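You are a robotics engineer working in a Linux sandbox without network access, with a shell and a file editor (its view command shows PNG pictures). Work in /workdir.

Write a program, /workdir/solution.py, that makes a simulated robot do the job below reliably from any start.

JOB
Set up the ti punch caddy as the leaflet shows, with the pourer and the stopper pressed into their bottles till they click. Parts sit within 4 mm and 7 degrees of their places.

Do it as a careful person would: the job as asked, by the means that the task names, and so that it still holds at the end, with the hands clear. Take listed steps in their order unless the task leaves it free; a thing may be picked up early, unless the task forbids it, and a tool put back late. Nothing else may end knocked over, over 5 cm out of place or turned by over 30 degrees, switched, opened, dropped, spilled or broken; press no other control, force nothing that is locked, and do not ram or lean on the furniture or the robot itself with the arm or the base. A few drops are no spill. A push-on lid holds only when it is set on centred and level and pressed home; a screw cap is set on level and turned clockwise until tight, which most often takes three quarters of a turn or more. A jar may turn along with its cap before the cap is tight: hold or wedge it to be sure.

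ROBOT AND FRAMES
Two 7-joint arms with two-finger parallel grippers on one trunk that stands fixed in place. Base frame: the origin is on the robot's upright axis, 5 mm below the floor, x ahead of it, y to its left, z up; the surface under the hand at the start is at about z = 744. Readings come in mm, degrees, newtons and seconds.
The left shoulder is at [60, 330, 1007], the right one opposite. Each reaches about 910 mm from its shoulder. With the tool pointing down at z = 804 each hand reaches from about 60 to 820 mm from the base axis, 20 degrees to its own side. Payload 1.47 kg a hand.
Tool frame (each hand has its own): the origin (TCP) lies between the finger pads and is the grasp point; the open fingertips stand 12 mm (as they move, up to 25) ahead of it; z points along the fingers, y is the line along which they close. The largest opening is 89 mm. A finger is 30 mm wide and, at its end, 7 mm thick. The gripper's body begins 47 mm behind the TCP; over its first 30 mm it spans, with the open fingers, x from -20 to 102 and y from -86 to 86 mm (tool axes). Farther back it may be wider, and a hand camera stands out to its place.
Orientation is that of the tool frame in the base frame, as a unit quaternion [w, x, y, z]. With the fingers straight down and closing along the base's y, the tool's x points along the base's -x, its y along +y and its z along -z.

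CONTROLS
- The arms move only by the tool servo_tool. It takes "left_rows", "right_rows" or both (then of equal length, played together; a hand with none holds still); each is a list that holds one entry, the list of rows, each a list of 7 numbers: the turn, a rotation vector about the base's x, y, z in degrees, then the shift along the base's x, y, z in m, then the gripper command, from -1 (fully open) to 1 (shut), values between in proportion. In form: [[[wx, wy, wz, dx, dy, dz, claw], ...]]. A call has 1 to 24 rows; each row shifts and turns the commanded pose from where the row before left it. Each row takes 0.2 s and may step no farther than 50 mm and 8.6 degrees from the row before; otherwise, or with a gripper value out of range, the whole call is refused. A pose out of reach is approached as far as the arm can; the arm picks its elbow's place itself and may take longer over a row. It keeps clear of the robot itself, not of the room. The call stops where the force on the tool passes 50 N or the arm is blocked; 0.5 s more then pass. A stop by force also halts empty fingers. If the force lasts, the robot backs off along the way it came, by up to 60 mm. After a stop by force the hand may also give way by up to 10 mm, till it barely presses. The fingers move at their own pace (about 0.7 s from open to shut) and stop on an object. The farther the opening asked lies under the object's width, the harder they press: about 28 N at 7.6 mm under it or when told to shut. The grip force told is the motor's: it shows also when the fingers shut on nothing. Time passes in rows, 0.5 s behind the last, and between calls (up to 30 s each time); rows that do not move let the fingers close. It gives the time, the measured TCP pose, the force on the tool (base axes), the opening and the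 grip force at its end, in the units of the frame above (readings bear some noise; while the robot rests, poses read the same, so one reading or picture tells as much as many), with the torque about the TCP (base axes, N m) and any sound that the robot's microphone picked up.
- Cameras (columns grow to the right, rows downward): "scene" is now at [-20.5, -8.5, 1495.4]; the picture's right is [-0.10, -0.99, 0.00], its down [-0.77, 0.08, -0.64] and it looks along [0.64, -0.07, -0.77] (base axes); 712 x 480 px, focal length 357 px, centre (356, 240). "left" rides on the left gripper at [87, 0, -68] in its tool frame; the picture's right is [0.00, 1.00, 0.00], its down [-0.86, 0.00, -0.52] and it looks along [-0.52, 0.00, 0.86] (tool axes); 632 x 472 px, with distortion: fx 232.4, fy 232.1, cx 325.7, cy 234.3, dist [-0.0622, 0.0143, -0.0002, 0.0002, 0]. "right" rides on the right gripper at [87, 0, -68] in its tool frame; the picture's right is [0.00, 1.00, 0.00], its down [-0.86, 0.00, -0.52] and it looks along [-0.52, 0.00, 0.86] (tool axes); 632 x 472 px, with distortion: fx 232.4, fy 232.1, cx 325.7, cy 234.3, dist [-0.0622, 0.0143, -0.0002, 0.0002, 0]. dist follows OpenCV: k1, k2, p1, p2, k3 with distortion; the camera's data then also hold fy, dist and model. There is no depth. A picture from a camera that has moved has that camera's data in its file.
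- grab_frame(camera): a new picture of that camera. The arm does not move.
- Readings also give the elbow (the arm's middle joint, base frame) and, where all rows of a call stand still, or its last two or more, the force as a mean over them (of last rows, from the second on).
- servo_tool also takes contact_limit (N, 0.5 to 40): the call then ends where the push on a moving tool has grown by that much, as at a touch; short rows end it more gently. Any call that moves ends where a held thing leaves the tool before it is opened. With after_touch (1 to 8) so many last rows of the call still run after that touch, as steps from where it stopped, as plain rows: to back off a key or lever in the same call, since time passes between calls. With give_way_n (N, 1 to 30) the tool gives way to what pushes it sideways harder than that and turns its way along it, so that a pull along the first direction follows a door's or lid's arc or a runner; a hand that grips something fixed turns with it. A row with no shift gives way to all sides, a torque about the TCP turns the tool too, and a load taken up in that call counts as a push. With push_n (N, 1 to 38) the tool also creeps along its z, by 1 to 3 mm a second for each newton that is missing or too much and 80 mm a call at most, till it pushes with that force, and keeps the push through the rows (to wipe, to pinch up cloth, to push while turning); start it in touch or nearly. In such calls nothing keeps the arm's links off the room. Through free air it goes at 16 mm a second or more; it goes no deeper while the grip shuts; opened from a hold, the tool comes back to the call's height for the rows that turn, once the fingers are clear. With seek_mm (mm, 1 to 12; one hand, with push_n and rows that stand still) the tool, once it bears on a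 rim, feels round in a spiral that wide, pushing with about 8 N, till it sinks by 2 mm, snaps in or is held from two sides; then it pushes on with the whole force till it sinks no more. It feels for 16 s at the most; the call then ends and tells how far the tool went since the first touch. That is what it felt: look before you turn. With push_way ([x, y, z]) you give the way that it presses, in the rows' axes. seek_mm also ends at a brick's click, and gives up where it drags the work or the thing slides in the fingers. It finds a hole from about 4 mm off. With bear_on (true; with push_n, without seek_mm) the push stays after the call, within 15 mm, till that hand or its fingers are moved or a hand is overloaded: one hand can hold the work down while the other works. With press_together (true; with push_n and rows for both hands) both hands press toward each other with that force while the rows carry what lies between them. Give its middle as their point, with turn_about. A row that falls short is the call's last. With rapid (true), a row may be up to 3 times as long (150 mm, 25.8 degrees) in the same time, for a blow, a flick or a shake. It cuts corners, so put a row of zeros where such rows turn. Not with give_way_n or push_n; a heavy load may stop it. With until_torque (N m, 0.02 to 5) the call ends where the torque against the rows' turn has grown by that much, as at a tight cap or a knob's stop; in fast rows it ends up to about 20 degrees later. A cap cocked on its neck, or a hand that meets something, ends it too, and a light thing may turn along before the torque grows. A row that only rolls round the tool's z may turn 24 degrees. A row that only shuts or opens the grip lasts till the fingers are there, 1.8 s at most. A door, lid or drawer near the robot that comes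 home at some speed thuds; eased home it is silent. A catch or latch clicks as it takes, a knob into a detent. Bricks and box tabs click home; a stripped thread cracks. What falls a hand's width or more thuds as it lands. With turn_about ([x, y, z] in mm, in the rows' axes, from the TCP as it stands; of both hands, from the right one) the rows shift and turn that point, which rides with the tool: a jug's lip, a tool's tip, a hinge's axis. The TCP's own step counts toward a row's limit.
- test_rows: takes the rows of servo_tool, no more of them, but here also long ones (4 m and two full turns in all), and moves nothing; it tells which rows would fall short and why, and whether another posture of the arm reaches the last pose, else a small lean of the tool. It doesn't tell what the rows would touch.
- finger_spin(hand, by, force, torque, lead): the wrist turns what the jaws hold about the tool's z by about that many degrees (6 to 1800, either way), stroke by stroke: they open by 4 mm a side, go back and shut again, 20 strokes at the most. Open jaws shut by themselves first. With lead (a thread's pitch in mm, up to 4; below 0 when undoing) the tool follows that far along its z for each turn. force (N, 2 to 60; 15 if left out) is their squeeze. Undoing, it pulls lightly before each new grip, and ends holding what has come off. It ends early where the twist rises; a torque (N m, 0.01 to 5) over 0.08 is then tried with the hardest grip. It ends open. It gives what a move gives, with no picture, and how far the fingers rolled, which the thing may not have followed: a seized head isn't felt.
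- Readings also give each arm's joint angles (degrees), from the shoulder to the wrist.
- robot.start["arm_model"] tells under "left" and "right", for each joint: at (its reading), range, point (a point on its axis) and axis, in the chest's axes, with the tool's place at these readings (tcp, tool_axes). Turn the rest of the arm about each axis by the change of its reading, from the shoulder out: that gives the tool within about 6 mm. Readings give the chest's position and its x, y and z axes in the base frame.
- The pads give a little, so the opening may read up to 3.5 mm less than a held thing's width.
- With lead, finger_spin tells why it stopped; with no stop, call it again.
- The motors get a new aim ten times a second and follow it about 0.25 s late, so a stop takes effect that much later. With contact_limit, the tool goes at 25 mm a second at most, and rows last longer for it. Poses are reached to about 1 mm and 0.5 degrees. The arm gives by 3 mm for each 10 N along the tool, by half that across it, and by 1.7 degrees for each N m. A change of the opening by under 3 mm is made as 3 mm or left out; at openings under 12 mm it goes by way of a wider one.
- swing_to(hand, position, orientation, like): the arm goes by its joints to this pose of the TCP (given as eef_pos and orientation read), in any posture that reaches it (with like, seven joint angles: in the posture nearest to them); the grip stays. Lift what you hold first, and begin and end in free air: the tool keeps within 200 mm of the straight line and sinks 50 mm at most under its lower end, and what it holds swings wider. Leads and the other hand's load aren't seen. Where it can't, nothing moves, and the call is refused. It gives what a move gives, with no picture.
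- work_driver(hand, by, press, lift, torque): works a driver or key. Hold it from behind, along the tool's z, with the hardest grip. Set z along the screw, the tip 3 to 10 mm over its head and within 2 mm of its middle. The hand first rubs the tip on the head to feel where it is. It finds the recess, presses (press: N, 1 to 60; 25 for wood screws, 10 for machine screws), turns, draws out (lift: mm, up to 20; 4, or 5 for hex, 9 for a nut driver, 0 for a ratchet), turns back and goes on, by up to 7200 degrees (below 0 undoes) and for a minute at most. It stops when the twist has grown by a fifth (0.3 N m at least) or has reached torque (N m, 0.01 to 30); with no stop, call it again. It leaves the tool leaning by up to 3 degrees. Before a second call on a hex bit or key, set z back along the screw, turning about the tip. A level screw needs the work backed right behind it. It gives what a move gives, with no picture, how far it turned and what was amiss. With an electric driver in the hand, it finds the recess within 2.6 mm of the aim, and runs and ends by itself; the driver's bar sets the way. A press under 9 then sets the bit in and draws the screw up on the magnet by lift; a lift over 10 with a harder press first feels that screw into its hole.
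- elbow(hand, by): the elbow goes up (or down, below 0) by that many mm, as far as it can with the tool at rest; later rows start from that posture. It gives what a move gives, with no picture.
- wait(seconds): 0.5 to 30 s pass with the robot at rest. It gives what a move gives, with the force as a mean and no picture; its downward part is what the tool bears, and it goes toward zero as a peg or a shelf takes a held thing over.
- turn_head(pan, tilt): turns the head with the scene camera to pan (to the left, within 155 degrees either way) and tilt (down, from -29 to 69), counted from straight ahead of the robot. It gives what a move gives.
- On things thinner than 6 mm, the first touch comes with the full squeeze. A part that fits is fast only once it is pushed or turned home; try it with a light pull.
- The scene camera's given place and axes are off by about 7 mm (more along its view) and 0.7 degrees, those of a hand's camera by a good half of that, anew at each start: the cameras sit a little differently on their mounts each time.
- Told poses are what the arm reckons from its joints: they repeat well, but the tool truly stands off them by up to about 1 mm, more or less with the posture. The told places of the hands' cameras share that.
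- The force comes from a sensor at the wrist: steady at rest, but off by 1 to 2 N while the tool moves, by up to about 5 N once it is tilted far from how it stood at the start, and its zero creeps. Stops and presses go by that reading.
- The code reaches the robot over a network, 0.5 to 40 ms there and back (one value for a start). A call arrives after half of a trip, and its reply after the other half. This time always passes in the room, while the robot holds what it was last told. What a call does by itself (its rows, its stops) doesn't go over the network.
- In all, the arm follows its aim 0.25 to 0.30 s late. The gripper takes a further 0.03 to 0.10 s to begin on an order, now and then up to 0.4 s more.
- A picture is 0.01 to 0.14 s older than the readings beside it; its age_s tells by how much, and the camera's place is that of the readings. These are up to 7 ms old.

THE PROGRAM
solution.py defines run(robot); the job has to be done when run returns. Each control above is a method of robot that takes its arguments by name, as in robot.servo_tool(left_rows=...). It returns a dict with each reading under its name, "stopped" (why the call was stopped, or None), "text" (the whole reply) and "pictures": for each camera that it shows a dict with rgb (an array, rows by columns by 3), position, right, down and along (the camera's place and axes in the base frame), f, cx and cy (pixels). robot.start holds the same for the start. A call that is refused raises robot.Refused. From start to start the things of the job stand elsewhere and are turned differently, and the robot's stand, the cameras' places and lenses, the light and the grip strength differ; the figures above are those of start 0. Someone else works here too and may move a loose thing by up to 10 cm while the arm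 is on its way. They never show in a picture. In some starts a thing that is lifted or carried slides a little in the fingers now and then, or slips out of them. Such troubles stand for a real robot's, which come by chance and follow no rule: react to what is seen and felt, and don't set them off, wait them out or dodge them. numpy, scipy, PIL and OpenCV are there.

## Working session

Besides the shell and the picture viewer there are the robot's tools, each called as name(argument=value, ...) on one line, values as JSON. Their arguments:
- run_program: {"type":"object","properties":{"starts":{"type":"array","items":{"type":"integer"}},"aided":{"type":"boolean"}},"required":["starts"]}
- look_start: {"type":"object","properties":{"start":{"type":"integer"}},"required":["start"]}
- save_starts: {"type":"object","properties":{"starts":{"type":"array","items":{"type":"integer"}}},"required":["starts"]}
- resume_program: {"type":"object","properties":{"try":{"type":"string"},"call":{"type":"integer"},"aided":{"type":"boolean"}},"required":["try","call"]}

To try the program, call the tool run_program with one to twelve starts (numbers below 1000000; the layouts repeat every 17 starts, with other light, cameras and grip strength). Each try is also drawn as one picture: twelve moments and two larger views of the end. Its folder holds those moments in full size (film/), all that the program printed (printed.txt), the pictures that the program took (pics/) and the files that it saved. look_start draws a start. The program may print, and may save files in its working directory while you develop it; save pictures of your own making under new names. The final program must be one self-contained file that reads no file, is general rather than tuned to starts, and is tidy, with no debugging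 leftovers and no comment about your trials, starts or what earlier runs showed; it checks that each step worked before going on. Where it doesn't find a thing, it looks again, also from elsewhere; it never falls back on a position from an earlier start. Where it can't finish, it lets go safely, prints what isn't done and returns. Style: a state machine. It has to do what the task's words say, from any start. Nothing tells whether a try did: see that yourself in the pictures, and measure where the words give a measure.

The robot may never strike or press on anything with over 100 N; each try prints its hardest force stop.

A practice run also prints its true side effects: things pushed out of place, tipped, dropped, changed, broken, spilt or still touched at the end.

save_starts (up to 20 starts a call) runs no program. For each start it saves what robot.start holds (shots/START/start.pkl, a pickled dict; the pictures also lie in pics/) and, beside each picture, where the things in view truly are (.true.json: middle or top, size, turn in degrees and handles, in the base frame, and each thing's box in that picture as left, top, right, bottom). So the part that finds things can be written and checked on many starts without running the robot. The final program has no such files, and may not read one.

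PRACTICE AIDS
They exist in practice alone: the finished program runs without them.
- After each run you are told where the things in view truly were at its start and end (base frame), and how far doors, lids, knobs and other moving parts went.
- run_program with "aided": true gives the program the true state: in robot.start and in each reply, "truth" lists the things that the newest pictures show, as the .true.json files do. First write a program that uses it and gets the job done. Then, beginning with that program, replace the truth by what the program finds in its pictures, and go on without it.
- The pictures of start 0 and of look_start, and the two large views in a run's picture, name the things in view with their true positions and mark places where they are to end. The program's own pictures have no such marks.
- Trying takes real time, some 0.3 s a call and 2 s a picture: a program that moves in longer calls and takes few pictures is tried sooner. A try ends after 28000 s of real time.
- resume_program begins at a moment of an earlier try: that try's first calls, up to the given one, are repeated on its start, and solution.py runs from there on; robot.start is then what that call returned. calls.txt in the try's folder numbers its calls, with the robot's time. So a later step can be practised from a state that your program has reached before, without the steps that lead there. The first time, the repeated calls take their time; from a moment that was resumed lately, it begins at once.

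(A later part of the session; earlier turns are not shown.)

```bash
cd /workdir && cat src/40_view.py src/50_scene.py
```

```text
# ------------------------------------------------------------------- views

FAR = 1000.0

# Ranges of redness, blueness and lightness, as logarithms and against the table's own colour.
COLOURS = {
    "table": ((-0.7, 0.17), (-0.22, 0.3), (-1.3, 0.7)),
    "walnut": ((0.5, 1.1), (-0.55, 0.0), (-0.75, 0.1)),
    "hollow": ((0.4, 1.3), (-1.0, 0.1), (-4.0, -0.65)),
    "pale": ((0.26, 0.62), (-0.45, -0.13), (-0.25, 0.9)),
    "cork": ((0.33, 1.0), (-0.8, -0.13), (-1.0, 0.9)),
    "warm": ((0.3, 1.6), (-2.0, 0.06), (-1.2, 0.9)),
    "paper": ((0.25, 0.62), (-0.16, 0.14), (-0.35, 0.9)),
    "amber": ((0.42, 0.8), (-1.5, -0.45), (-0.1, 0.7)),
    "ruby": ((0.62, 1.2), (-0.7, 0.1), (-0.85, -0.2)),
    "foil": ((0.15, 0.65), (-1.3, -0.55), (-1.0, -0.3)),
    "gilt": ((0.2, 1.0), (-2.0, -0.15), (-1.0, 1.2)),
    "haze": ((0.11, 0.6), (-0.14, 0.3), (-0.7, 1.2)),
    "black": ((0.05, 0.65), (-0.3, 0.25), (-4.0, -0.5)),
    "steel": ((0.15, 0.55), (-0.14, 0.4), (-0.75, 0.9)),
    "lime": ((-0.5, 0.24), (-3.0, -0.45), (-0.9, 0.7)),
    "red": ((1.15, 4.0), (-1.2, 0.5), (-3.0, 0.0)),
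}
GLAZED = ("amber", "ruby", "foil")      # these wash out when seen from steeply above


def sample(image, uv):
    """The image's values at pixel positions of shape (..., 2); zero outside the image."""
    flat = np.clip(uv, -9, 9999).reshape(-1, 2).astype(np.float32)
    grid = np.resize(flat, (len(flat) // 512 + 1, 512, 2))
    values = cv2.remap(image, grid, None, cv2.INTER_LINEAR)
    return values.reshape(-1, *image.shape[2:])[:len(flat)].reshape(uv.shape[:-1] + image.shape[2:])


class Camera:
    """Where a hand's camera sits on the tool: as it is told, and as it is measured."""

    def __init__(self):
        self.told = shift(87.5, 0.3, -68.7) @ turn("y", -31.13) @ turn("z", 90)
        self.mount = self.told


class View:
    """One picture of a hand's camera, with the state of that hand."""

    def __init__(self, picture, camera, position, width):
        self.camera, self.width = camera, width
        axes = Rotation.from_matrix(np.c_[picture["right"], picture["down"], picture["along"]])
        self.tool = shift(*position)
        self.tool[:3, :3] = axes.as_matrix() @ camera.told[:3, :3].T
        self.focal = np.array([picture["f"], picture.get("fy", picture["f"])])
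        self.centre = np.array([picture["cx"], picture["cy"]])
        self.distortion = picture.get("dist", np.zeros(5))
        self.image = cv2.GaussianBlur(picture["rgb"].astype(np.float32), (0, 0), 0.6)
        self.maps = {}

    @cached_property
    def tones(self):
        """Redness, blueness and lightness of each pixel against the table, the teal expanse."""
        red, green, blue = cv2.split(np.log(self.image + 4))
        tones = np.array([red - green, blue - green, green])
        teal = (tones[0] < -0.11) & (np.abs(tones[1] + 0.15) < 0.18) & (green > 3.7)
        if teal.sum() < 500:
            return tones - np.float32([-0.22, -0.14, 4.75])[:, None, None]
        return tones - np.median(tones[:, teal], axis=1)[:, None, None]

    def colour_map(self, name):
        """How much each pixel is of that colour, from 0 to 255."""
        if name not in self.maps:
            if name == "rim":
                dull = self.tones[2] + self.tones[1] - self.tones[0]
                ridge = cv2.morphologyEx(dull, cv2.MORPH_BLACKHAT, np.ones((7, 7)))
                found = np.clip(4 * ridge - 0.2, 0, 1)
            else:
                inside = [np.minimum(tone - low, high - tone)
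                          for tone, (low, high) in zip(self.tones, COLOURS[name])]
                found = np.clip(np.min(inside, axis=0) / 0.12 + 0.5, 0, 1)
            if name in GLAZED:
                found = np.maximum(found, 0.35 * (1 - self.colour_map("table") / 255))
            self.maps[name] = cv2.convertScaleAbs(cv2.GaussianBlur(found, (0, 0), 0.7), alpha=255)
        return self.maps[name]

    def colour(self, name, uv):
        """How much the picture is of that colour, or "not" of it, at these pixels; from 0 to 1."""
        share = sample(self.colour_map(name.removeprefix("not ")), uv) / 255
        return 1 - share if name.startswith("not ") else share

    @property
    def pose(self):
        return self.tool @ self.camera.mount

    def pixels(self, points):
        """Where points, given in the camera's frame, appear."""
        k1, k2, p1, p2, _ = self.distortion
        depth = np.maximum(points[..., 2], 1)
        x, y = points[..., 0] / depth, points[..., 1] / depth
        r2 = np.minimum(x * x + y * y, 5)
        gain = 1 + (k1 + k2 * r2) * r2 + 2 * (p1 * y + p2 * x)
        return np.stack([x * gain + p2 * r2, y * gain + p1 * r2], axis=-1) * self.focal + self.centre

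    def project(self, points):
        return self.pixels(apply(inv(self.pose), points))

    def cover(self, things=()):
        """For each pixel, how far below the camera the view is sure to be free of these things."""
        height = self.pose[2, 3]
        hulls = [(height - hull[:, 2].max(), hull) for thing in things
                 for hull in (apply(thing.pose, piece.hull) for piece in thing.kind.shape.pieces)]
        hulls += [(-FAR, apply(self.tool, corners(solid))) for solid in gripper(self.width)[:9]]
        free = np.zeros(self.image.shape[:2], np.float32)
        free[3:-3, 3:-3] = 2 * FAR
        for drop, hull in sorted(hulls, key=lambda entry: -entry[0]):
            local = apply(inv(self.pose), hull)
            if local[:, 2].min() > 5:
                outline = cv2.convexHull(self.pixels(local).round().astype(np.int32))
                cv2.fillConvexPoly(free, outline, FAR + drop)
        return cv2.erode(free, np.ones((5, 5)))

    def sees(self, points, cover, uv=None):
        uv = self.project(points) if uv is None else uv
        return sample(cover, uv) > FAR + self.pose[2, 3] - points[..., 2]

    def cross_edge(self, uv, normal, reach, colour):
        """The offset and strength of the likeliest edge along each normal, of that colour if one is named."""
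        steps = np.arange(-reach - 1, reach + 1.01, 0.5)
        across = uv[:, None] + normal[:, None] * steps[:, None]
        sideways = normal[:, None, ::-1] * (-1, 1)
        profile = sum(sample(self.image, across + k * sideways) for k in (-1, 0, 1)) / 3
        slope = np.linalg.norm(profile[:, 2:] - profile[:, :-2], axis=2)
        if colour:
            sides = [self.colour(colour, across[:, 1:-1] + k * normal[:, None]) for k in (-2.5, 2.5)]
            slope *= np.clip(3 * np.abs(sides[0] - sides[1]) - 0.5, 0, 1)
        before, here, after = slope[:, :-2], slope[:, 1:-1], slope[:, 2:]
        peaks = here * (here >= before) * (here >= after)
        merit = peaks / (peaks + 12) * np.exp(-(steps[2:-2] / reach) ** 2)
        best = np.arange(len(uv)), merit.argmax(1)
        bend = np.minimum(before - 2 * here + after, -1e-6)
        return steps[2:-2][best[1]] + 0.25 * np.clip((before - after) / bend, -1, 1)[best], peaks[best]


def fit_edges(tracks, place, sigma, reaches):
    """Finds the x, about zero within sigma, that lays the shapes' edges on the pictures' edges.

    tracks lists (view, shape, cover), and place(x) each shape's pose in its camera's frame.
    Returns x and the share of the visible edges that were met.
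    """
    sigma = np.maximum(sigma, 1e-4)
    x = np.zeros(len(sigma))
    for reach in reaches:
        points, normals, found, weights, near = [], [], [], [], []
        for (view, shape, cover), T in zip(tracks, place(x)):
            edge = shape.edges(inv(T)[:3, 3])
            if cover is not None:
                edge = edge[view.sees(apply(view.pose @ T, edge[:, :3]), cover)]
            uv = view.pixels(apply(T, edge[:, :3]))
            normal = unit(view.pixels(apply(T, edge[:, :3] + 0.1 * edge[:, 3:])) - uv)[:, ::-1] * (1, -1)
            offset, strength = view.cross_edge(uv, normal, reach, shape.colour)
            points.append(edge[:, :3])
            normals.append(normal)
            found.append(uv + normal * offset[:, None])
            weights.append(np.clip((strength - 3) / 15, 0, 1))
            near.append(np.maximum(0.9, shape.slack * view.focal[0] / apply(T, edge[:, :3])[:, 2]))
        normals, found, weights = np.vstack(normals), np.vstack(found), np.hstack(weights)

        def misses(x):
            uv = [track[0].pixels(apply(T, p)) for track, T, p in zip(tracks, place(x), points)]
            return dot(np.vstack(uv) - found, normals)

        miss = misses(x)
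        J = np.stack([(misses(x + 1e-3 * e) - miss) / 1e-3 for e in np.eye(len(x))], axis=1)
        step = np.zeros(len(x))
        for _ in range(8):
            w = 4 * weights / (1 + ((miss + J @ step) / (reach / 3)) ** 2) ** 2
            H = J.T @ (J * w[:, None]) + np.diag(sigma ** -2)
            step = -np.linalg.solve(H, J.T @ (w * miss) + x / sigma ** 2)
        x = x + step
    met = (np.abs(miss + J @ step) < np.hstack(near)) & (weights > 0.1)
    return x, met.sum() / max(len(met), 12 * min(len(tracks), 10))


# ------------------------------------------------------------------- scene

AREA = ((250, 1200), (-750, 750))                       # where the table may lie
POSE_ERROR = (0.45, 0.45, 0.45, 0.05, 0.05, 0.05)       # of the tool, from one view to another
RANGE_ERROR = 1.5                                       # of a thing's distance, as its size tells it
ON_TABLE = (8, 8, 0, 0, 0, 5)                           # how far a thing may be off its guessed pose
PROPPED = (8, 8, 4, 3, 3, 5)
IN_SEAT = (1.2, 1.2, 0.7, 0.2, 0.2, 0)
LEANING = (0.7, 0.7, 0.7, 2, 2, 0)
FIRM = (0.3, 1, 0.3, 0.12, 0.12, 0.12)                  # in the fingers, in the tool's axes
SLID = (3, 1, 3, 1, 6, 1)
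SUNK = (0.6, 0.6, 3, 0.2, 0.2, 0.2)
UNMOVED = (0.7, 0.7, 0.3, 0, 0, 0.15)
LEANS = np.vstack([ring(1.3 * k, 0, max(6 * k, 1)) for k in range(5)])
GOOD_TURN, GOOD_LEAN = 3.5, 1.8                         # of a part in its seat
GOOD_OFFSET = (3.3, 3.3, 2.2)                           # of a part in a shallow recess
MERITS = (0.47, 0.4, 0.33)                              # of colours times edges, as more views come in
SURE = 0.52                                             # the merit at which a search ends
CANDIDATES = 4                                          # how many doubtful places a search brings up
UNSEEN = 0.3                                            # what a hidden point counts for


class Place(Enum):
    """Where a loose thing may have come to rest."""
    TABLE = auto()
    BOARD = auto()
    PROPPED = auto()


def grid(limits, pitch):
    axes = [np.arange(low, high + pitch / 2, pitch) for low, high in limits]
    return np.stack(np.meshgrid(*axes, indexing="ij"), axis=-1).reshape(-1, len(axes)).astype(float)


def shown(colour, points, looks):
    """The share of the visible points, along the last axis, that show the colour."""
    total, count = 0.0, 0.0
    for view, cover in looks:
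        uv = view.project(points)
        seen = view.sees(points, cover, uv)
        total, count = total + dot(view.colour(colour, uv), seen), count + seen.sum(-1)
    lacking = np.maximum(0.3 * len(looks) * points.shape[-2] - count, 0)
    return (total + UNSEEN * lacking) / (count + lacking)


def likeness(probes, poses, looks):
    """How well the pictures show the probes' colours at each pose, from 0 to 1."""
    shares = [shown(colour, points @ poses[:, :3, :3].transpose(0, 2, 1) + poses[:, None, :3, 3], looks)
              for colour, points in probes]
    return np.exp(np.log(np.maximum(shares, 0.01)).mean(0))


class Scene:
    """What the hands' cameras have found out about the table and the things on it."""

    def __init__(self):
        self.cameras = {hand: Camera() for hand in HANDS}
        self.table = 740.0
        self.outline = None
        self.things = {}

    def others(self, *names):
        return [thing for name, thing in self.things.items() if name not in names]

    def seat(self, name):
        seat = self.things[PARTS[name].base].pose @ PARTS[name].seat
        return spun(seat, heading(self.things["caddy"].pose[:, 0]) - heading(seat[:, 0]))

    def seated(self, name, pose=None):
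        """Whether the part stands in its seat, however it is turned."""
        if name not in PARTS or not {name, PARTS[name].base} <= self.things.keys():
            return False
        pose = self.things[name].pose if pose is None else pose
        limits = GOOD_OFFSET if PARTS[name].shallow else 16
        return np.linalg.norm((pose - self.seat(name))[:3, 3] / limits) < 1 and lean(pose) < 15

    def leans(self, name):
        return KINDS[name].tall and lean(self.things[name].pose) > GOOD_LEAN

    def misturn(self, name):
        """By how much a seated part is turned from how it should stand."""
        angle = heading(self.things[name].pose[:, 0]) - heading(self.things["caddy"].pose[:, 0])
        return wrap(angle, PARTS[name].period) if PARTS[name].period else 0.0

    def put(self, name, pose):
        """Notes a thing's pose; the parts seated in it go along."""
        change = pose @ inv(self.things[name].pose)
        for other, part in PARTS.items():
            if part.base == name and other in self.things and self.seated(other):
                self.put(other, change @ self.things[other].pose)
        self.things[name].pose = pose

    def hover(self, name, pose):
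        """The pose above this one at which the part is clear of what it stands in or lies against."""
        rise = PARTS[name].depth if self.seated(name, pose) else 35 * (lean(pose) > 45)
        return shift(z=HOVER + rise) @ pose

    def inset(self, spots):
        """How far inside the table's edge the spots lie."""
        inward = unit(np.roll(self.outline, -1, axis=0) - self.outline)[:, ::-1] * (-1, 1)
        return dot(spots[:, None] - self.outline, inward).min(1)

    def room(self, spots, name):
        """How far the spots lie from all things but the named one, as seen from above."""
        clouds = [thing.cloud[:, :2] for thing in self.others(name)]
        return cKDTree(np.vstack(clouds + [np.zeros((1, 2))])).query(spots)[0]

    def ledge(self, spots):
        """The height of the board that lies at each spot; 0 where the table is bare."""
        heights = np.zeros(len(spots))
        for board in (self.things[name] for name in ("caddy", "block") if name in self.things):
            local = (spots - board.pose[:2, 3]) @ board.pose[:2, :2]
            corner = board.kind.shape.cloud.max(0)
            heights[(np.abs(local) < corner[:2]).all(1)] = corner[2]
        return heights

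    def find_table(self, views):
        spots = grid(AREA, 10)
        points = np.c_[spots, np.full(len(spots), self.table)][:, None] + ring(4, 0, 3)
        bare = spots[shown("table", points, [(view, view.cover()) for view in views]) > 0.55]
        self.outline = cv2.convexHull(bare.astype(np.float32))[:, 0] if len(bare) > 500 else None
        return self.outline is not None

    def find_mounts(self, views):
        """Places each camera on its hand by where the open fingers appear."""
< truncated lines 306-314 >
...      for batch in np.array_split(shifts, 12):
                uv = view.pixels(points - batch[:, None])
                contrast = np.linalg.norm(sample(image, uv + normal) - sample(image, uv - normal), axis=-1)
                scores.extend(np.minimum(contrast, 1).mean(1))
            camera.mount = camera.told @ shift(*shifts[np.argmax(scores)])

    def calibrate(self, views):
        """Measures the cameras' mounts and the table's height on the fingers and the caddy."""
        caddy, cameras = self.things["caddy"], list(self.cameras.values())

        def mounts(x):
            return {c: nudged(c.mount, step) for c, step in zip(cameras, x.reshape(-1, 6))}

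        def place(x):
            mount, pose = mounts(x), nudged(caddy.pose, x[12:18])
            return [inv(nudged(view.tool, error) @ mount[view.camera]) @ pose
                    for view, error in zip(views, x[18:].reshape(-1, 6))
                    ] + [inv(mount[view.camera]) for view in views]

        tracks = [(view, caddy.kind.shape, view.cover(self.others("caddy"))) for view in views]
        tracks += [(view, finger_edges(view.width), None) for view in views]
        sigma = (3, 3, 3, 0.3, 0.3, 0.3) * 2 + (9, 9, 9, 0, 0, 3) + POSE_ERROR * len(views)
        x, met = fit_edges(tracks, place, sigma, (9, 7, 5, 3, 2, 1.5))
        if met > 0.6:
            for camera, mount in mounts(x).items():
                camera.mount = mount
            caddy.pose = nudged(caddy.pose, x[12:18])
            self.table = caddy.pose[2, 3]
        return met > 0.6

    def orient(self, views):
        """Finds the table and the caddy, and measures the cameras on them."""
        self.find_mounts(views)
        if not self.find_table(views):
            return False
        pose, score = next(self.search("caddy", np.eye(4), views))
        self.things["caddy"] = Thing(KINDS["caddy"], pose)
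        return score > 0.4 and self.calibrate(views)

    def search(self, name, rest, views, place=Place.TABLE, nearby=False):
        """The poses at which the colours of a thing that rests in that way show best, and how well."""
        kind, looks = KINDS[name].seen(rest), self.looks(name, views)
        raised, propped = place is Place.BOARD, place is Place.PROPPED
        base, (pitch, turning) = shift(z=self.table) @ kind.resting(rest), kind.pitch
        area = [(c - 130, c + 130) for c in self.things[name].cloud.mean(0)[:2]] if nearby else AREA
        spots = grid(area, pitch)
        room = self.room(spots, name)
        free = self.ledge(spots) > 0 if raised else room < 70 if propped else (room > 9) & (self.inset(spots) > 20)

        def poses(places):
            T = turn("z", places[:, 2]) @ base
            T[:, :2, 3] += places[:, :2]
            T[:, 2, 3] += raised and self.ledge(places[:, :2])
            return T.astype(np.float32)

        def fittest(places, probes, count):
            batches = np.array_split(places, 1 + len(places) // 1500)
            score = np.hstack([likeness(probes, poses(batch), looks) for batch in batches])
            order = np.argsort(-score)[:count]
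            return places[order[score[order] >= 0.3 * score.max()]], score.max()

        likely = np.c_[spots, np.zeros(len(spots))][free]
        if len(likely):
            likely, _ = fittest(likely, kind.probes[:1], 100 * turning)
        while len(likely):
            places, tries = likely, np.arange(0, 360, turning)[:, None] * UP
            for scale, count in zip((1, 0.6, 0.4, 0.2, 0.1, 0.05), (30, 30, 10, 3, 1, 1)):
                places, score = fittest((places[:, None] + tries).reshape(-1, 3), kind.probes, count)
                tries = grid([(-1, 1)] * 3, 1) * (pitch, pitch, turning) * scale
            yield poses(places)[0].astype(float), score
            likely = likely[np.linalg.norm((likely - places)[:, :2], axis=1) > 30 + 40 * propped]

    def refine(self, name, pose, views, sigma=ON_TABLE, about=None, roll=0, reaches=(6, 4, 3, 2, 1.5)):
        """Fits a thing's edges; returns its pose and the share of its edges that were met.

        sigma is its freedom in the frame `about`, and roll that around its own axis.
        """
        about = shift(*pose[:3, 3]) if about is None else about
        sights = [np.r_[unit((about - view.pose)[:3, 3]), 0, 0, 0] for view in views]
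        errors = np.r_[np.multiply(POSE_ERROR, len(views) > 1), RANGE_ERROR]

        def moved(x):
            return about @ nudged(np.eye(4), x[:6]) @ inv(about) @ pose @ turn("z", x[6])

        def place(x):
            return [inv(nudged(view.pose, error[:6] + error[6] * sight)) @ moved(x)
                    for view, sight, error in zip(views, sights, x[7:].reshape(-1, 7))]

        kind = KINDS[name].seen(pose)
        shape = kind.look or kind.shape
        reaches = (20, 12, *reaches) if shape.colour else reaches
        tracks = [(view, shape, cover) for view, cover in self.looks(name, views)]
        x, met = fit_edges(tracks, place, np.r_[sigma, roll, np.tile(errors, len(views))], reaches)
        return moved(x), met

    def looks(self, name, views):
        return [(view, view.cover(self.others(name))) for view in views]

    def in_sight(self, name, view):
        """The share of a thing that the view should show."""
        return view.sees(self.things[name].cloud, view.cover(self.others(name))).mean()

    def evidence(self, name, pose, views):
        return likeness(KINDS[name].seen(pose).probes, pose[None], self.looks(name, views))[0]

    def candidates(self, name, views, places, nearby):
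        """Rounds of guesses at a thing's pose, one for each way it may rest: pose, score and freedom."""
        kind = KINDS[name]
        for place in places:
            rests, sigma = (kind.props, PROPPED) if place is Place.PROPPED else (kind.rests, ON_TABLE)
            searches = [self.search(name, rest, views, place, nearby)
                        for rest in (kind.rests_like(self.things[name].pose) if nearby else rests)]
            for guesses in itertools.islice(itertools.zip_longest(*searches), CANDIDATES):
                yield [(*guess, sigma) for guess in guesses if guess]

    def find(self, name, views, merit=0.26, places=(Place.TABLE,), nearby=False, rival=0):
        """Searches for a thing and notes where it is, unless a rival fit meets more of its edges."""
        best = None
        for guesses in self.candidates(name, views, places, nearby):
            for guess, score, sigma in guesses:
                pivot = shift(*apply(guess, KINDS[name].seen(guess).probes[0][1]).mean(0))
                for angle in (0, -10, 10, -20, 20) if lean(guess) > 45 and score > 0.6 else (0,):
                    if score > max(merit, 0.6 * nearby) and (merit < SURE or not angle):
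                        pose, met = self.refine(name, pivot @ turn("z", angle) @ inv(pivot) @ guess, views, sigma)
                        if met > max(0.45, rival) and score * met > merit:
                            best, merit = pose, score * met
            if merit > SURE:
                break
        if best is not None:
            self.things.setdefault(name, Thing(KINDS[name], best))
            self.put(name, best)
            self.read_label(name, views)
        return best is not None

    def track(self, name, views, sigma, turns=((0, 0, 0),), least=0.5, roll=0):
        """Measures a thing anew close to where it was, trying each of these turns about its own axes."""
        guesses = [self.things[name].pose @ nudged(np.eye(4), np.r_[0, 0, 0, vector]) for vector in turns]
        fits = [self.refine(name, guess, views, sigma, roll=roll) for guess in guesses]
        pose, met = max(fits, key=lambda fit: fit[1])
        if met > least:
            self.put(name, pose)
        return met > least

    def track_seated(self, name, views):
        """Measures where a part stands in its seat, and whether a tall one leans."""
        if not KINDS[name].tall:
            return self.track(name, views, IN_SEAT)
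        return (self.track(name, views, IN_SEAT, least=0.75)
                or self.track(name, views, LEANING, LEANS, least=0.45))

    def track_held(self, name, view):
        """Measures how a part lies in the fingers; false if it does not show there."""
        pose, pads = self.things[name].pose, view.tool @ shift(z=15)
        roll = 3 * (lean(pose) > 45 and bool(PARTS[name].period))
        guesses = [(pose @ turn("z", angle), FIRM, pads, abs(angle) / 300)
                   for angle in ((0, -12, 12, -24, 24, -36, 36) if roll else (0,))]
        guesses += [(shift(z=-drop) @ pose, SUNK, shift(*pads[:3, 3]), 0.14) for drop in range(3, 28, 5)]
        guesses += [(pads @ shift(x, 0, z) @ turn("y", angle) @ inv(pads) @ pose, SLID, pads, 0.3)
                    for x, z, angle in itertools.product((0, -6, 6), (0, -6, 6), (0, -14, 14))]
        best, merit = pose, 0
        for guess, sigma, about, doubt in guesses:
            if merit < 0.88 - doubt and not (doubt and PARTS[name].soft):
                fitted, met = self.refine(name, guess, [view], sigma, about, roll)
                if met - doubt > merit + 0.02:
                    best, merit = fitted, met - doubt
        if merit > 0.35:
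            self.things[name].pose = best
        return merit > 0.35 or (PARTS[name].soft and self.evidence(name, pose, [view]) > 0.35)

    def measure(self, name, views):
        """Measures how a part stands and is turned in its seat; false if the views leave that open."""
        if PARTS[name].shallow:
            self.track(PARTS[name].base, views, UNMOVED)
        period, there = PARTS[name].period, self.track_seated(name, views)
        if KINDS[name].label or not period:
            return there and self.read_label(name, views)
        sigma, leans = (LEANING, LEANS[:19]) if KINDS[name].tall else (IN_SEAT, LEANS[:1])
        turns = [tilt + angle * UP for tilt in leans for angle in range(0, period, 12)]
        return self.track(name, views, sigma, turns, least=0.6, roll=10)

    def locate(self, name, views):
        """Measures a part that rests in its seat or on the table, or finds it nearby."""
        pose = self.things[name].pose
        if self.seated(name):
            return self.track_seated(name, views)
        lying, best, merit = lean(pose) > 45, pose, 0
        guesses = [(self.rested(name, rest, angle), 0.08 * rank)
                   for rank, rest in enumerate(KINDS[name].rests_like(pose)) for angle in {0, -3 * lying, 3 * lying}]
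        for guess, doubt in guesses + [(pose, 0.02)]:
            fitted, met = self.refine(name, guess, views, (3, 3, 0.3, 0, 0, 5 * lying))
            if met - doubt > merit:
                best, merit = fitted, met - doubt
        if merit < 0.75 and self.find(name, views, nearby=True, rival=merit + 0.15):
            return True
        there = merit > 0.55 or (merit > 0.38 and merit * self.evidence(name, best, views) > 0.2)
        if there:
            self.put(name, best)
        return there

    def account_for(self, name, views, merit):
        """Finds a thing by a fit of that merit; at the least merit, it may also show faintly where it was."""
        known, seated = name in self.things, self.seated(name)
        if name not in PARTS:
            return (known and self.locate(name, views)) or self.find(name, views, merit)
        least = 0.8 if KINDS[name].tall else 0.5
        if seated and self.refine(name, self.things[name].pose, views, UNMOVED)[1] > least:
            return True
        return ((seated and self.track_seated(name, views)) or (known and self.find_seated(name, views))
                or self.find(name, views, MERITS[0] if seated else merit, Place)
                or (known and merit == MERITS[-1] and self.locate(name, views)))

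    def find_seated(self, name, views):
        """Whether a part has fallen into its seat."""
        _, met = self.refine(name, self.seat(name), views, (4, 4, 2, 1, 1, 0))
        if met > 0.55:
            self.things[name].pose = self.seat(name)
        return met > 0.55

    def settle(self, name, inserted):
        """Lets a released part sink into its seat or onto the table."""
        thing = self.things[name]
        if inserted:
            seat = self.seat(name)
            thing.pose = spun(seat, heading(thing.pose[:, 0]) - heading(seat[:, 0]))
        else:
            thing.pose = self.rested(name, thing.kind.rests_like(thing.pose)[0])

    def rested(self, name, rest, angle=0):
        """A thing's pose if it comes to rest in that way on what is under it, turned by the angle."""
        T = self.things[name].pose @ inv(rest)
        height = self.table + (name in PARTS) * self.ledge(T[None, :2, 3])[0]
        return shift(*T[:2, 3], height) @ turn("z", heading(T[:, 0]) + angle) @ KINDS[name].resting(rest)

    def watch(self, view, handled):
        """Follows loose things, other than the handled one, that the view shows to have been moved."""
        for name, thing in self.things.items():
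            if (name != handled and not self.seated(name) and self.in_sight(name, view) > 0.7
                    and self.evidence(name, thing.pose, [view]) < 0.35):
                _, met = self.refine(name, thing.pose, [view])
                if met < 0.55:
                    self.find(name, [view], nearby=True, rival=met + 0.2)

    def read_label(self, name, views):
        """Turns a standing bottle so that its label is where it shows; true if sure enough to act on."""
        thing, score = self.things[name], np.zeros(360)
        if not thing.kind.label or lean(thing.pose) > 15:
            return True
        radius, weights = thing.kind.label
        for view in views:
            pose, _ = self.refine(name, thing.pose, [view], IN_SEAT, reaches=(3, 2, 1.5))
            behind = [other for other in PARTS if self.seated(other)
                      and dot((self.things[other].pose - pose)[:2, 3], (view.pose - pose)[:2, 3]) < 0]
            cover = view.cover(self.others(name, *behind))
            toward = unit(apply(inv(pose), view.pose[:3, 3]) - ring(radius, 50, 360)) * (1, 1, 0)
            facing = (np.clip(2 * dot(unit(toward), ring(1, 0, 360)) - 0.9, 0, 1)
                      * np.clip(3 * np.linalg.norm(toward, axis=1) - 1, 0, 1))
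            points = apply(pose, np.stack([ring(radius, z, 360) for z in weights]))
            tones = sample(np.dstack(view.tones), view.project(points))
            signal = np.einsum("zat,zt->a", tones, list(weights.values()))
            vote = np.clip(signal, -1, 1) * facing * view.sees(points, cover).all(0)
            score += sum(np.roll(vote, 90 + k) for k in range(-LABEL_ARC, LABEL_ARC + 1))
        best = np.argmax(score - 0.02 * np.abs(wrap(np.arange(360))))
        thing.pose = thing.pose @ turn("z", best)
        rivals = np.abs(wrap(np.arange(360) - best)) > max(9, abs(self.misturn(name)) / 2)
        return score[best] - score[rivals].max() > 3
```

```bash
cd /workdir && cat src/60_plan.py
```

```text
# ---------------------------------------------------------------- planning

HIGH = 1110         # the height from which the hands look over the table
PARK = (420, 380, 0, 35)
STANDOFF = 55       # the hand comes and goes this far along its fingers
HOVER = 27          # a carried part starts and ends this far above what it rests in
SAG = 18            # by which it may slide down in the fingers on its way
PLAY = 8            # the least by which the jaws open wider than what they take
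ROLLS = (0, -18, 18, -26, 26, -34, 34)      # by which the jaws may lean around a thin part
LINK_SOLIDS = {2: np.array([cylinder(55, (-200, 0)), box((0, 105), (-80, 80), (-55, 55))]),
               4: np.array([cylinder(48, (-340, -120)), box((-45, 45), (-75, 75), (-120, 45))]),
               5: np.array([box((-116, 44), (-50, 50), (-53, 72))])}
HAND_MARGINS = np.array([1.8] * 4 + [5] * 9)


def clearance(frame, solids, cloud, table):
    """How far each solid, fixed in the frame, stays from the cloud and the table (up to 45 mm)."""
    centre, half, rounding = solids[:, :3], solids[:, 3:6], solids[:, 6]
    local = (cloud - frame[:3, 3]) @ frame[:3, :3]
    near = ((local > (centre - half).min(0) - 45) & (local < (centre + half).max(0) + 45)).all(1)
    up = np.abs(frame[2, :3])
    lowest = apply(frame, centre)[:, 2] - half @ up + rounding * (up[0] + up[1] - np.hypot(*up[:2]))
    return np.minimum(gap(solids, local[near]).min(0, initial=45), lowest - table)


def backed(T, distance=STANDOFF):
    return T @ shift(z=-distance)


def spun(pose, angle):
    """The pose turned about the upright through its origin."""
    return nudged(pose, np.r_[0, 0, 0, 0, 0, angle])


def righting(part, pose, target):
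    """Poses that turn a part about the middle of its seat, till it stands like the target."""
    way, pivot = difference(pose, target) * (0, 0, 0, 1, 1, 1), shift(z=part.depth / 2)
    return [nudged(pose @ pivot, step) @ inv(pivot)
            for step in line(0 * way, way, 3 + int(np.linalg.norm(way) / 5))]


@dataclass
class Transfer:
    """One way to take a part and set it down elsewhere."""
    cost: float
    name: str
    arm: "Arm"
    grasp: np.ndarray               # the tool's pose in the part's frame
    width: float
    source: np.ndarray
    target: np.ndarray = None
    sequels: tuple = ()             # transfers that could take the part on from a resting place
    posture: np.ndarray = None      # from which the hand goes in

    @property
    def blind(self):
        """Whether it takes a bottle by the belly, where the camera is too near to measure it."""
        return bool(PARTS[self.name].belly) and self.width == PARTS[self.name].belly[0]


class Space:
    """The free room around the things, for one arm."""

    def __init__(self, scene, arm, without=()):
        self.arm, self.kin, self.table = arm, arm.kinematics, scene.table
        self.cloud = np.vstack([thing.cloud for thing in scene.others(*without)] + [arm.other.parked_cloud])

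    def hand_room(self, T, width):
        return (clearance(T, gripper(width), self.cloud, self.table) - HAND_MARGINS).min()

    def opening(self, T, width):
        """How wide the jaws may open around a part."""
        return width + next((play for play in (2 * PLAY, 1.5 * PLAY)
                             if self.hand_room(shift(z=2) @ T, width + play) > 0.5), PLAY)

    def arm_room(self, q):
        F = self.kin.frames(q)
        links = [clearance(F[k], solids, self.cloud, self.table - 8).min() for k, solids in LINK_SOLIDS.items()]
        return min(min(links) - 12, F[4, 0, 3] - 150)

    def room(self, q, width, load=None):
        """The room left at a posture; load is the carried shape and its pose in the tool frame."""
        T = self.kin.tool(q)
        rooms = [self.hand_room(T, width), self.arm_room(q)]
        for sag in (0, SAG) if load else ():
            pose = shift(z=-sag) @ T @ load[1]
            rooms.append(clearance(pose, load[0].solids, self.cloud, self.table - sag).min())
        return min(rooms)

    def posture(self, poses, near=None):
        """A free posture at the first pose from which the tool can go on through the others."""
        Q, awkward = self.kin.postures(poses[min(1, len(poses) - 1)])
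        if near is not None:
            awkward = awkward + np.abs(Q - near).max(1) / 100
        for q in Q[np.argsort(awkward)[:40:8]]:
            chain = [q]
            for T in poses:
                q = self.kin.settle(q, T)
                if q is None or np.abs(q - chain[-1]).max() > 45 or self.arm_room(q) < 0:
                    break
                chain.append(q)
            else:
                return chain[1]
        return None

    def passable(self, a, b, width, load, need, most_lean):
        """Whether a swing by the joints from a to b is short, straight and free enough."""
        if np.abs(b - a).max() > 100:
            return False
        ends = self.kin.tool(np.array([a, b]))[:, :3, 3]
        count = 3 + int(np.linalg.norm(ends[1] - ends[0]) / 15 + np.abs(b - a).max() / 6)
        Q = line(a, b, count)
        T, straight = self.kin.tool(Q), line(*ends, count)
        stray, sag = (140, 45) if ends[:, 2].min() > HIGH - 30 else (60, 25)
        if np.abs(T[:, :3, 3] - straight).max() > stray or T[:, 2, 3].min() < ends[:, 2].min() - sag:
            return False
        if load and lean(T @ load[1]).max() > most_lean:
            return False
        return all(self.room(q, width, load) >= need(p) for q, p in zip(Q, T[:, :3, 3]))

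    def route(self, start, goal, width, load=None, margin=None):
        """Postures to swing through from start to goal, as low as keeps the margin; or None."""
        ends = self.kin.tool(np.array([start, goal]))
        rooms = np.array([self.room(q, width, load) for q in (start, goal)])
        most_lean = lean(ends @ load[1]).max() + 10 if load else 180
        margin = margin or (16 if load else 30)
        if rooms[1] < -1:
            return None

        def need(position):
            away = np.linalg.norm(ends[:, :3, 3] - position, axis=1)
            return min(margin, (rooms - 3 + 0.15 * np.maximum(away - 40, 0)).min())

        low, high = np.sort(ends[:, 2, 3])
        heights = [low] + [high + rise for rise in (0, 40, 90, 150, 220, 300, 380)]
        for height, pull in itertools.product(heights, (0, 0.6, 1.3)):
            legs = [self.rise(q, height, pull) for q in (start, goal)]
            middle = None not in legs and self.cross(legs[0][-1], legs[1][-1], load, most_lean < 25)
            if not middle:
                continue
            stops, path = legs[0][1:] + middle + legs[1][-2::-1], [start]
            while stops:
                reach = next((k for k in reversed(range(len(stops)))
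                              if self.passable(path[-1], stops[k], width, load, need, most_lean)), None)
                if reach is None:
                    break
                path, stops = path + [stops[reach]], stops[reach + 1:]
            else:
                return path[1:]
        return None

    def way_to(self, goal, load=None):
        """The roomiest route from where the arm is; an empty hand may go by way of where it parks."""
        arm = self.arm
        for margin, stops in itertools.product((None, 9, 2), [[goal]] if load else [[goal], [arm.parked, goal]]):
            legs = [self.route(a, b, arm.width, load, margin) for a, b in zip((arm.joints, *stops), stops)]
            if all(legs):
                return sum(legs, [])
        raise Trouble(f"the {arm.hand} arm has no free way")

    def visitable(self, posture, width):
        """Whether the arm has a way from where it parks to the posture, and back."""
        return all(self.route(*ends, width, margin=10) for ends in itertools.permutations((self.arm.parked, posture)))

    def rise(self, q, height, pull):
        """Postures that take the tool up to a height, drawing it toward the shoulder by `pull`."""
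        T, chain = self.kin.tool(q), [q]
        way = UP + pull * unit((self.kin.shoulder - T[:3, 3]) * (1, 1, 0))
        climb = max(height - T[2, 3], 0)
        for distance in np.linspace(0, climb, int(climb / 80 + 1.95))[1:]:
            chain.append(self.kin.settle(chain[-1], shift(*way * distance) @ T))
            if chain[-1] is None:
                return None
        return chain

    def cross(self, a, b, load, upright):
        """Postures from a to b that keep the TCP on a straight line, and a load upright if asked."""
        ends, chain = self.kin.tool(np.array([a, b]))[:, :3, 3], []
        count = 3 + int(np.abs(b - a).max() / 30)
        for q, position in list(zip(line(a, b, count), line(*ends, count)))[1:-1]:
            T = self.kin.tool(q)
            axis = (T @ load[1])[:3, 2] if upright else UP
            tilt = unit(np.cross(axis, UP)) * np.degrees(np.arccos(np.clip(axis[2], -1, 1)))
            fixed = self.kin.settle(q, nudged(T, np.r_[position - T[:3, 3], tilt]))
            chain.append(q if fixed is None else fixed)
        return chain + [b]


class Planner:
    """Finds the next transfer that brings a part to its seat, or nearer to it."""

    def __init__(self, scene, arms, name, spurned=(), without=()):
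        self.scene, self.name, self.part, self.spurned = scene, name, PARTS[name], spurned
        self.pose, self.kind = scene.things[name].pose, KINDS[name]
        self.spaces = {arm: Space(scene, arm, [name, *without]) for arm in arms}
        self.known = {}

    def holds(self, pose):
        """Each way to hold the part as it rests at that pose: cost, grasp and width."""
        local = pose[0, :3] if abs(pose[2, 2]) > 0.8 else -pose[2, :3]
        spins = turn("z", heading(local) + np.arange(0, 360, 15))
        part, seated = self.part, self.scene.seated(self.name, pose)
        width, holds = part.belly if part.belly and lean(pose) > 45 else (part.width, part.holds)
        for tilt, height, from_tip, from_side in part.twists if part.twists and seated else holds:
            for side in (1, -1) if tilt else (1,):
                grasps = (spins @ shift(z=height) @ pointing(0, side * tilt)
                          @ shift(side * (15 - from_side), 0, from_tip - fingertip(width)))
                for grasp, (_, roll, rise) in zip(grasps, (pose @ grasps)[:, 2, :3]):
                    if rise < 0.1 and abs(roll) < 0.3 and self.fits(grasp, width):
                        yield 1.5 * (1 + rise) + 10 * abs(roll), grasp, width

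    def pinches(self):
        pads = (8, 0), (6, 8), (6, -8), (3.5, 0), (4, 11.5), (4, -11.5), (2.5, 12.5)
        for (height, width, skew), flip, tilt, (from_tip, aside) in itertools.product(
                self.part.pinches, (0, 180), (*range(-30, 46, 15), 54, 58, 62), pads):
            azimuths = {heading(self.pose[:, 2]) + flip + side * skew for side in (1, -1)}
            for azimuth, roll in itertools.product(azimuths, ROLLS if width < 10 and abs(tilt) < 40 else (0,)):
                grasp = (inv(self.pose) @ shift(*apply(self.pose, height * UP)) @ pointing(azimuth, tilt)
                         @ turn("x", roll) @ shift(aside, 0, from_tip - fingertip(width)))
                if self.fits(grasp, width):
                    yield 3 - from_tip / 4 + abs(aside) / 12 + bool(skew % 90) + abs(roll) / 12, grasp, width

    def fits(self, grasp, width):
        return (clearance(grasp, gripper(width + PLAY), self.kind.shape.cloud, -FAR) > HAND_MARGINS).all()

    def access(self, arm, T, width):
        """The cost of having that hand at T; infinite where it cannot be."""
        key = arm, width, (T[:3] * (40, 40, 40, 1) + 0.37).astype(int).tobytes()
            space, self.known[key] = self.spaces[arm], np.inf
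            near = np.linalg.norm(backed(T, 247)[:3, 3] - arm.kinematics.shoulder) < 730
            if near and space.hand_room(T, width + PLAY) > 0:
                cramped = max(8 - space.hand_room(shift(z=8) @ T, width + 2 * PLAY), 0) / 4
                Q, awkward = arm.kinematics.postures(T)
                free = (awkward[k] for k in np.argsort(awkward)[:40:8] if space.arm_room(Q[k]) > 0)
                self.known[key] = next(free, np.inf) + cramped

    def takes(self, pose, grips):
        """The grips that a hand can get on the part at that pose, cheapest first."""
        return cheapest(Transfer(cost + self.access(arm, pose @ grasp, width), self.name, arm, grasp, width, pose)
                        for (cost, grasp, width), arm in itertools.product(grips, self.spaces))

    def first_takes(self, rough):
        takes = self.takes(self.pose, [*self.holds(self.pose),
                                       *(self.pinches() if rough and abs(self.pose[2, 2]) < 0.5 else ())])
        for take, T in itertools.product(takes, self.spurned):
            take.cost += 2 * (np.abs(difference(T, self.pose @ take.grasp)).max() < 12)
        return cheapest(takes)

    def transfers(self, takes, targets):
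        """Each take with each target, given with the cost of what is left to do from there."""
        return cheapest(replace(t, target=target, cost=t.cost + rest + self.access(t.arm, target @ t.grasp, t.width))
                        for t in takes for target, rest in targets)

    def resting_places(self):
        """Poses on bare stretches of the table where the part can wait for another grip."""
        rests = [rest for rest in self.kind.rests if abs(lean(rest) - lean(self.kind.rests[0])) < 9]
        rest = self.kind.resting(max(rests, key=lambda rest: dot(rest[2, :3], self.pose[2, :3])))
        spots = grid(((400, 760), (-400, 400)), 20)
        room = np.minimum(self.scene.room(spots, self.name), self.scene.inset(spots) - 30)
        room -= np.linalg.norm(apply(rest, self.kind.shape.cloud)[:, :2], axis=1).max()
        merit = np.minimum(room, 70) - 0.12 * np.linalg.norm(spots - (520, 0), axis=1)
        places = []
        while len(places) < 8 * 24 and (room > 15).any():
            spot = spots[np.where(room > 15, merit, -np.inf).argmax()]
            room[np.linalg.norm(spots - spot, axis=1) < 130] = 0
            places += list(shift(*spot, self.scene.table) @ turn("z", np.arange(0, 360, 15)) @ rest)
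        return places

    def detours(self, takes, stops, goals):
        """Transfers to those of the stops from which a second transfer reaches a goal."""
        holds, found = list(self.holds(stops[0])) if stops else [], []
        seconds = [self.transfers(self.takes(stop, holds)[:60], goals) for stop in stops]
        for sequels in sorted(filter(None, seconds), key=lambda ranked: ranked[0].cost):
            rest = sequels[0].cost + 3
            if len(found) < 40 or takes[0].cost + rest < found[0].cost:
                firsts = self.transfers(takes[:60], [(sequels[0].source, rest)])[:3]
                found = cheapest(found + [replace(first, sequels=sequels[:20:5]) for first in firsts])
        return found

    def proven(self, transfer):
        """Whether the arm has a way through the whole transfer."""
        space, grasp, width = self.spaces[transfer.arm], transfer.grasp, transfer.width
        take, leave = transfer.source @ grasp, transfer.target @ grasp
        if any(space.hand_room(backed(T, d), width + PLAY) < 0 for T in (take, leave) for d in (18, 36, STANDOFF)):
            return False
        if self.scene.seated(self.name):
            turning = [pose @ grasp for pose in righting(self.part, self.pose, transfer.target)]
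            transfer.posture = space.posture([backed(take), *turning, backed(leave)])
            return (transfer.posture is not None and all(space.hand_room(T, width + 5) > 0 for T in turning)
                    and space.visitable(transfer.posture, width + 2 * PLAY))
        lifted, above = (self.scene.hover(self.name, pose) @ grasp for pose in (transfer.source, transfer.target))
        transfer.posture = space.posture([backed(take), take, lifted])
        start = None if transfer.posture is None else space.kin.settle(transfer.posture, lifted)
        goal, load = space.posture([above, leave, backed(leave)], start), (self.kind.shape, inv(grasp))
        return (all(q is not None and space.room(q, width, load) > 0 for q in (start, goal))
                and space.route(start, goal, width, load) is not None
                and space.visitable(transfer.posture, width + 2 * PLAY)
                and (not transfer.sequels or any(map(self.proven, transfer.sequels))))

    def first_proven(self, ranked):
        return next(filter(self.proven, ranked[:15] + ranked[15::1 + len(ranked) // 25]), None)

    def toward_seat(self):
        seat, period = self.scene.seat(self.name), self.part.period or 15
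        seated = self.scene.seated(self.name)
        worst = max(abs(self.scene.misturn(self.name)) - 20, 0) if seated else 180
        offs = {angle: abs(wrap(angle, period)) for angle in range(0, 360, 18 if period % 15 else 15)}
        goals = [(spun(seat, angle), off and 2 + off / 30) for angle, off in offs.items() if off <= worst]
        direct = self.transfers(self.first_takes(rough=False), goals)
        best = self.first_proven([t for t in direct if t.cost < 9 or seated])
        takes = [] if best or seated else self.first_takes(rough=True)
        if takes:
            best = self.first_proven(cheapest(direct + self.detours(takes, self.resting_places(), goals)))
        return best

    def aside(self):
        """A transfer that takes the part out of another's way."""
        places = [(T, 0) for T in self.resting_places() if np.linalg.norm(T[:2, 3] - self.pose[:2, 3]) > 120]
        return self.first_proven(self.transfers(self.first_takes(rough=True)[:30], places))


def cheapest(transfers):
    return sorted((t for t in transfers if np.isfinite(t.cost)), key=lambda t: t.cost)


def next_transfer(scene, arms, name, spurned):
    """The next transfer for the part; where it is hemmed in, one for the loose part in its way."""
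    transfer = Planner(scene, arms, name, spurned).toward_seat()
    for other in PARTS:
        if transfer is None and other != name and not scene.seated(other):
            if Planner(scene, arms, name, without=[other]).toward_seat():
                transfer = Planner(scene, arms, other, spurned).aside()
    return transfer


def fetching(scene, arms, spurned):
    """A transfer that brings forward a part which would be cut off by those that are set before it."""
    future = copy(scene)
    for before, name in itertools.pairwise(PARTS):
        future.things = {**future.things, before: Thing(KINDS[before], future.seat(before))}
        if not scene.seated(name) and not Planner(future, arms, name).toward_seat():
            transfer = Planner(scene, arms, name, spurned).aside()
            if transfer:
                return transfer
    return None


def viewpoint(scene, arms, busy, name, views):
    """An arm and a posture from which a seated part shows from a new side."""
    pose, options = scene.things[name].pose, []
    height, distance, elevation, bearings, _ = SIGHTS[name]
    middle = apply(pose, height * UP)
    for bearing, (scale, steeper), arm, swerve, tilt in itertools.product(
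            AROUND, ((1, 0), (1.5, 0), (1.8, 18)), arms, range(-75, 76, 25), range(0, 81, 20)):
        way = apply(turn("z", heading(pose[:, 0]) + bearing) @ turn("y", -elevation - steeper), (1, 0, 0))
        eye = middle + scale * distance * way
        T = pointing(heading(eye - arm.kinematics.shoulder) + swerve, tilt)
        camera = T @ scene.cameras[arm.hand].mount
        T[:3, 3] = eye - camera[:3, 3]
        x, y, z = -way @ camera[:3, :3]
        if abs(x) < 0.7 * z and -0.5 * z < y < 0.05 * z:
            Q, awkward = arm.kinematics.postures(T)
            known = max(dot(way, unit(view.pose[:3, 3] - middle)) for view in views)
            cost = ((awkward + np.abs(Q - arm.joints).max(1) / 60).min(initial=np.inf) + 2 * (arm is not busy)
                    + 200 * max(known - 0.75, 0) ** 2 + np.abs(wrap(np.subtract(bearings, bearing))).min() / 8
                    + 10 * scale)
            options.append((cost, arm, T, eye))
    spaces = {arm: Space(scene, arm) for arm in arms}
    screens = {arm: cKDTree(Space(scene, arm, [name, PARTS[name].base]).cloud) for arm in arms}
    for _, arm, T, eye in sorted(options, key=lambda option: option[0]):
        space = spaces[arm]
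        if (screens[arm].query(line(middle, eye, 20))[0].min() > 18
                and min(space.hand_room(T, width) for width in (0, arm.width)) > 14):
            posture = space.posture([T], arm.joints)
            if posture is not None and space.visitable(posture, arm.width):
                return arm, posture
    raise Trouble(f"no camera gets a view of the {name}")


def pressing(scene, arms, name):
    """How to press a plug with the fingertips: arm, posture, the tool's pose at the touch, opening."""
    part, pose, options = PARTS[name], scene.things[name].pose, []
    cloud = KINDS[name].shape.cloud
    spout = apply(pose, cloud[cloud[:, 2] > part.cap + 3])
    opening = 12 if len(spout) else 0
    for arm, azimuth, tilt in itertools.product(arms, range(0, 360, 15), (0, 15, 30, 45, 60, 75)):
        T = (shift(*apply(pose, part.cap * UP)) @ pointing(heading(pose[:, 0]) + azimuth, tilt)
             @ shift(12 * bool(tilt), 0, -fingertip(opening)))
        if all(clearance(backed(T, d), gripper(opening), spout, -FAR).min() > 1.5 for d in (0, 15, 30)):
            lever = np.linalg.norm((T[:3, 3] - arm.kinematics.shoulder)[:2])
            options.append((arm.kinematics.postures(T)[1].min(initial=np.inf) + tilt / 15 + lever / 25, arm, T))
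    for _, arm, T in sorted(options, key=lambda option: option[0]):
        space = Space(scene, arm, [name, part.base])
        if all(space.hand_room(backed(T, d), opening) > 4 for d in (0, 30, 60)):
            posture = space.posture([backed(T, 60), T])
            if posture is not None and Space(scene, arm).visitable(posture, opening):
                return arm, posture, T, opening
    raise Trouble(f"no hand can press the {name}")
```

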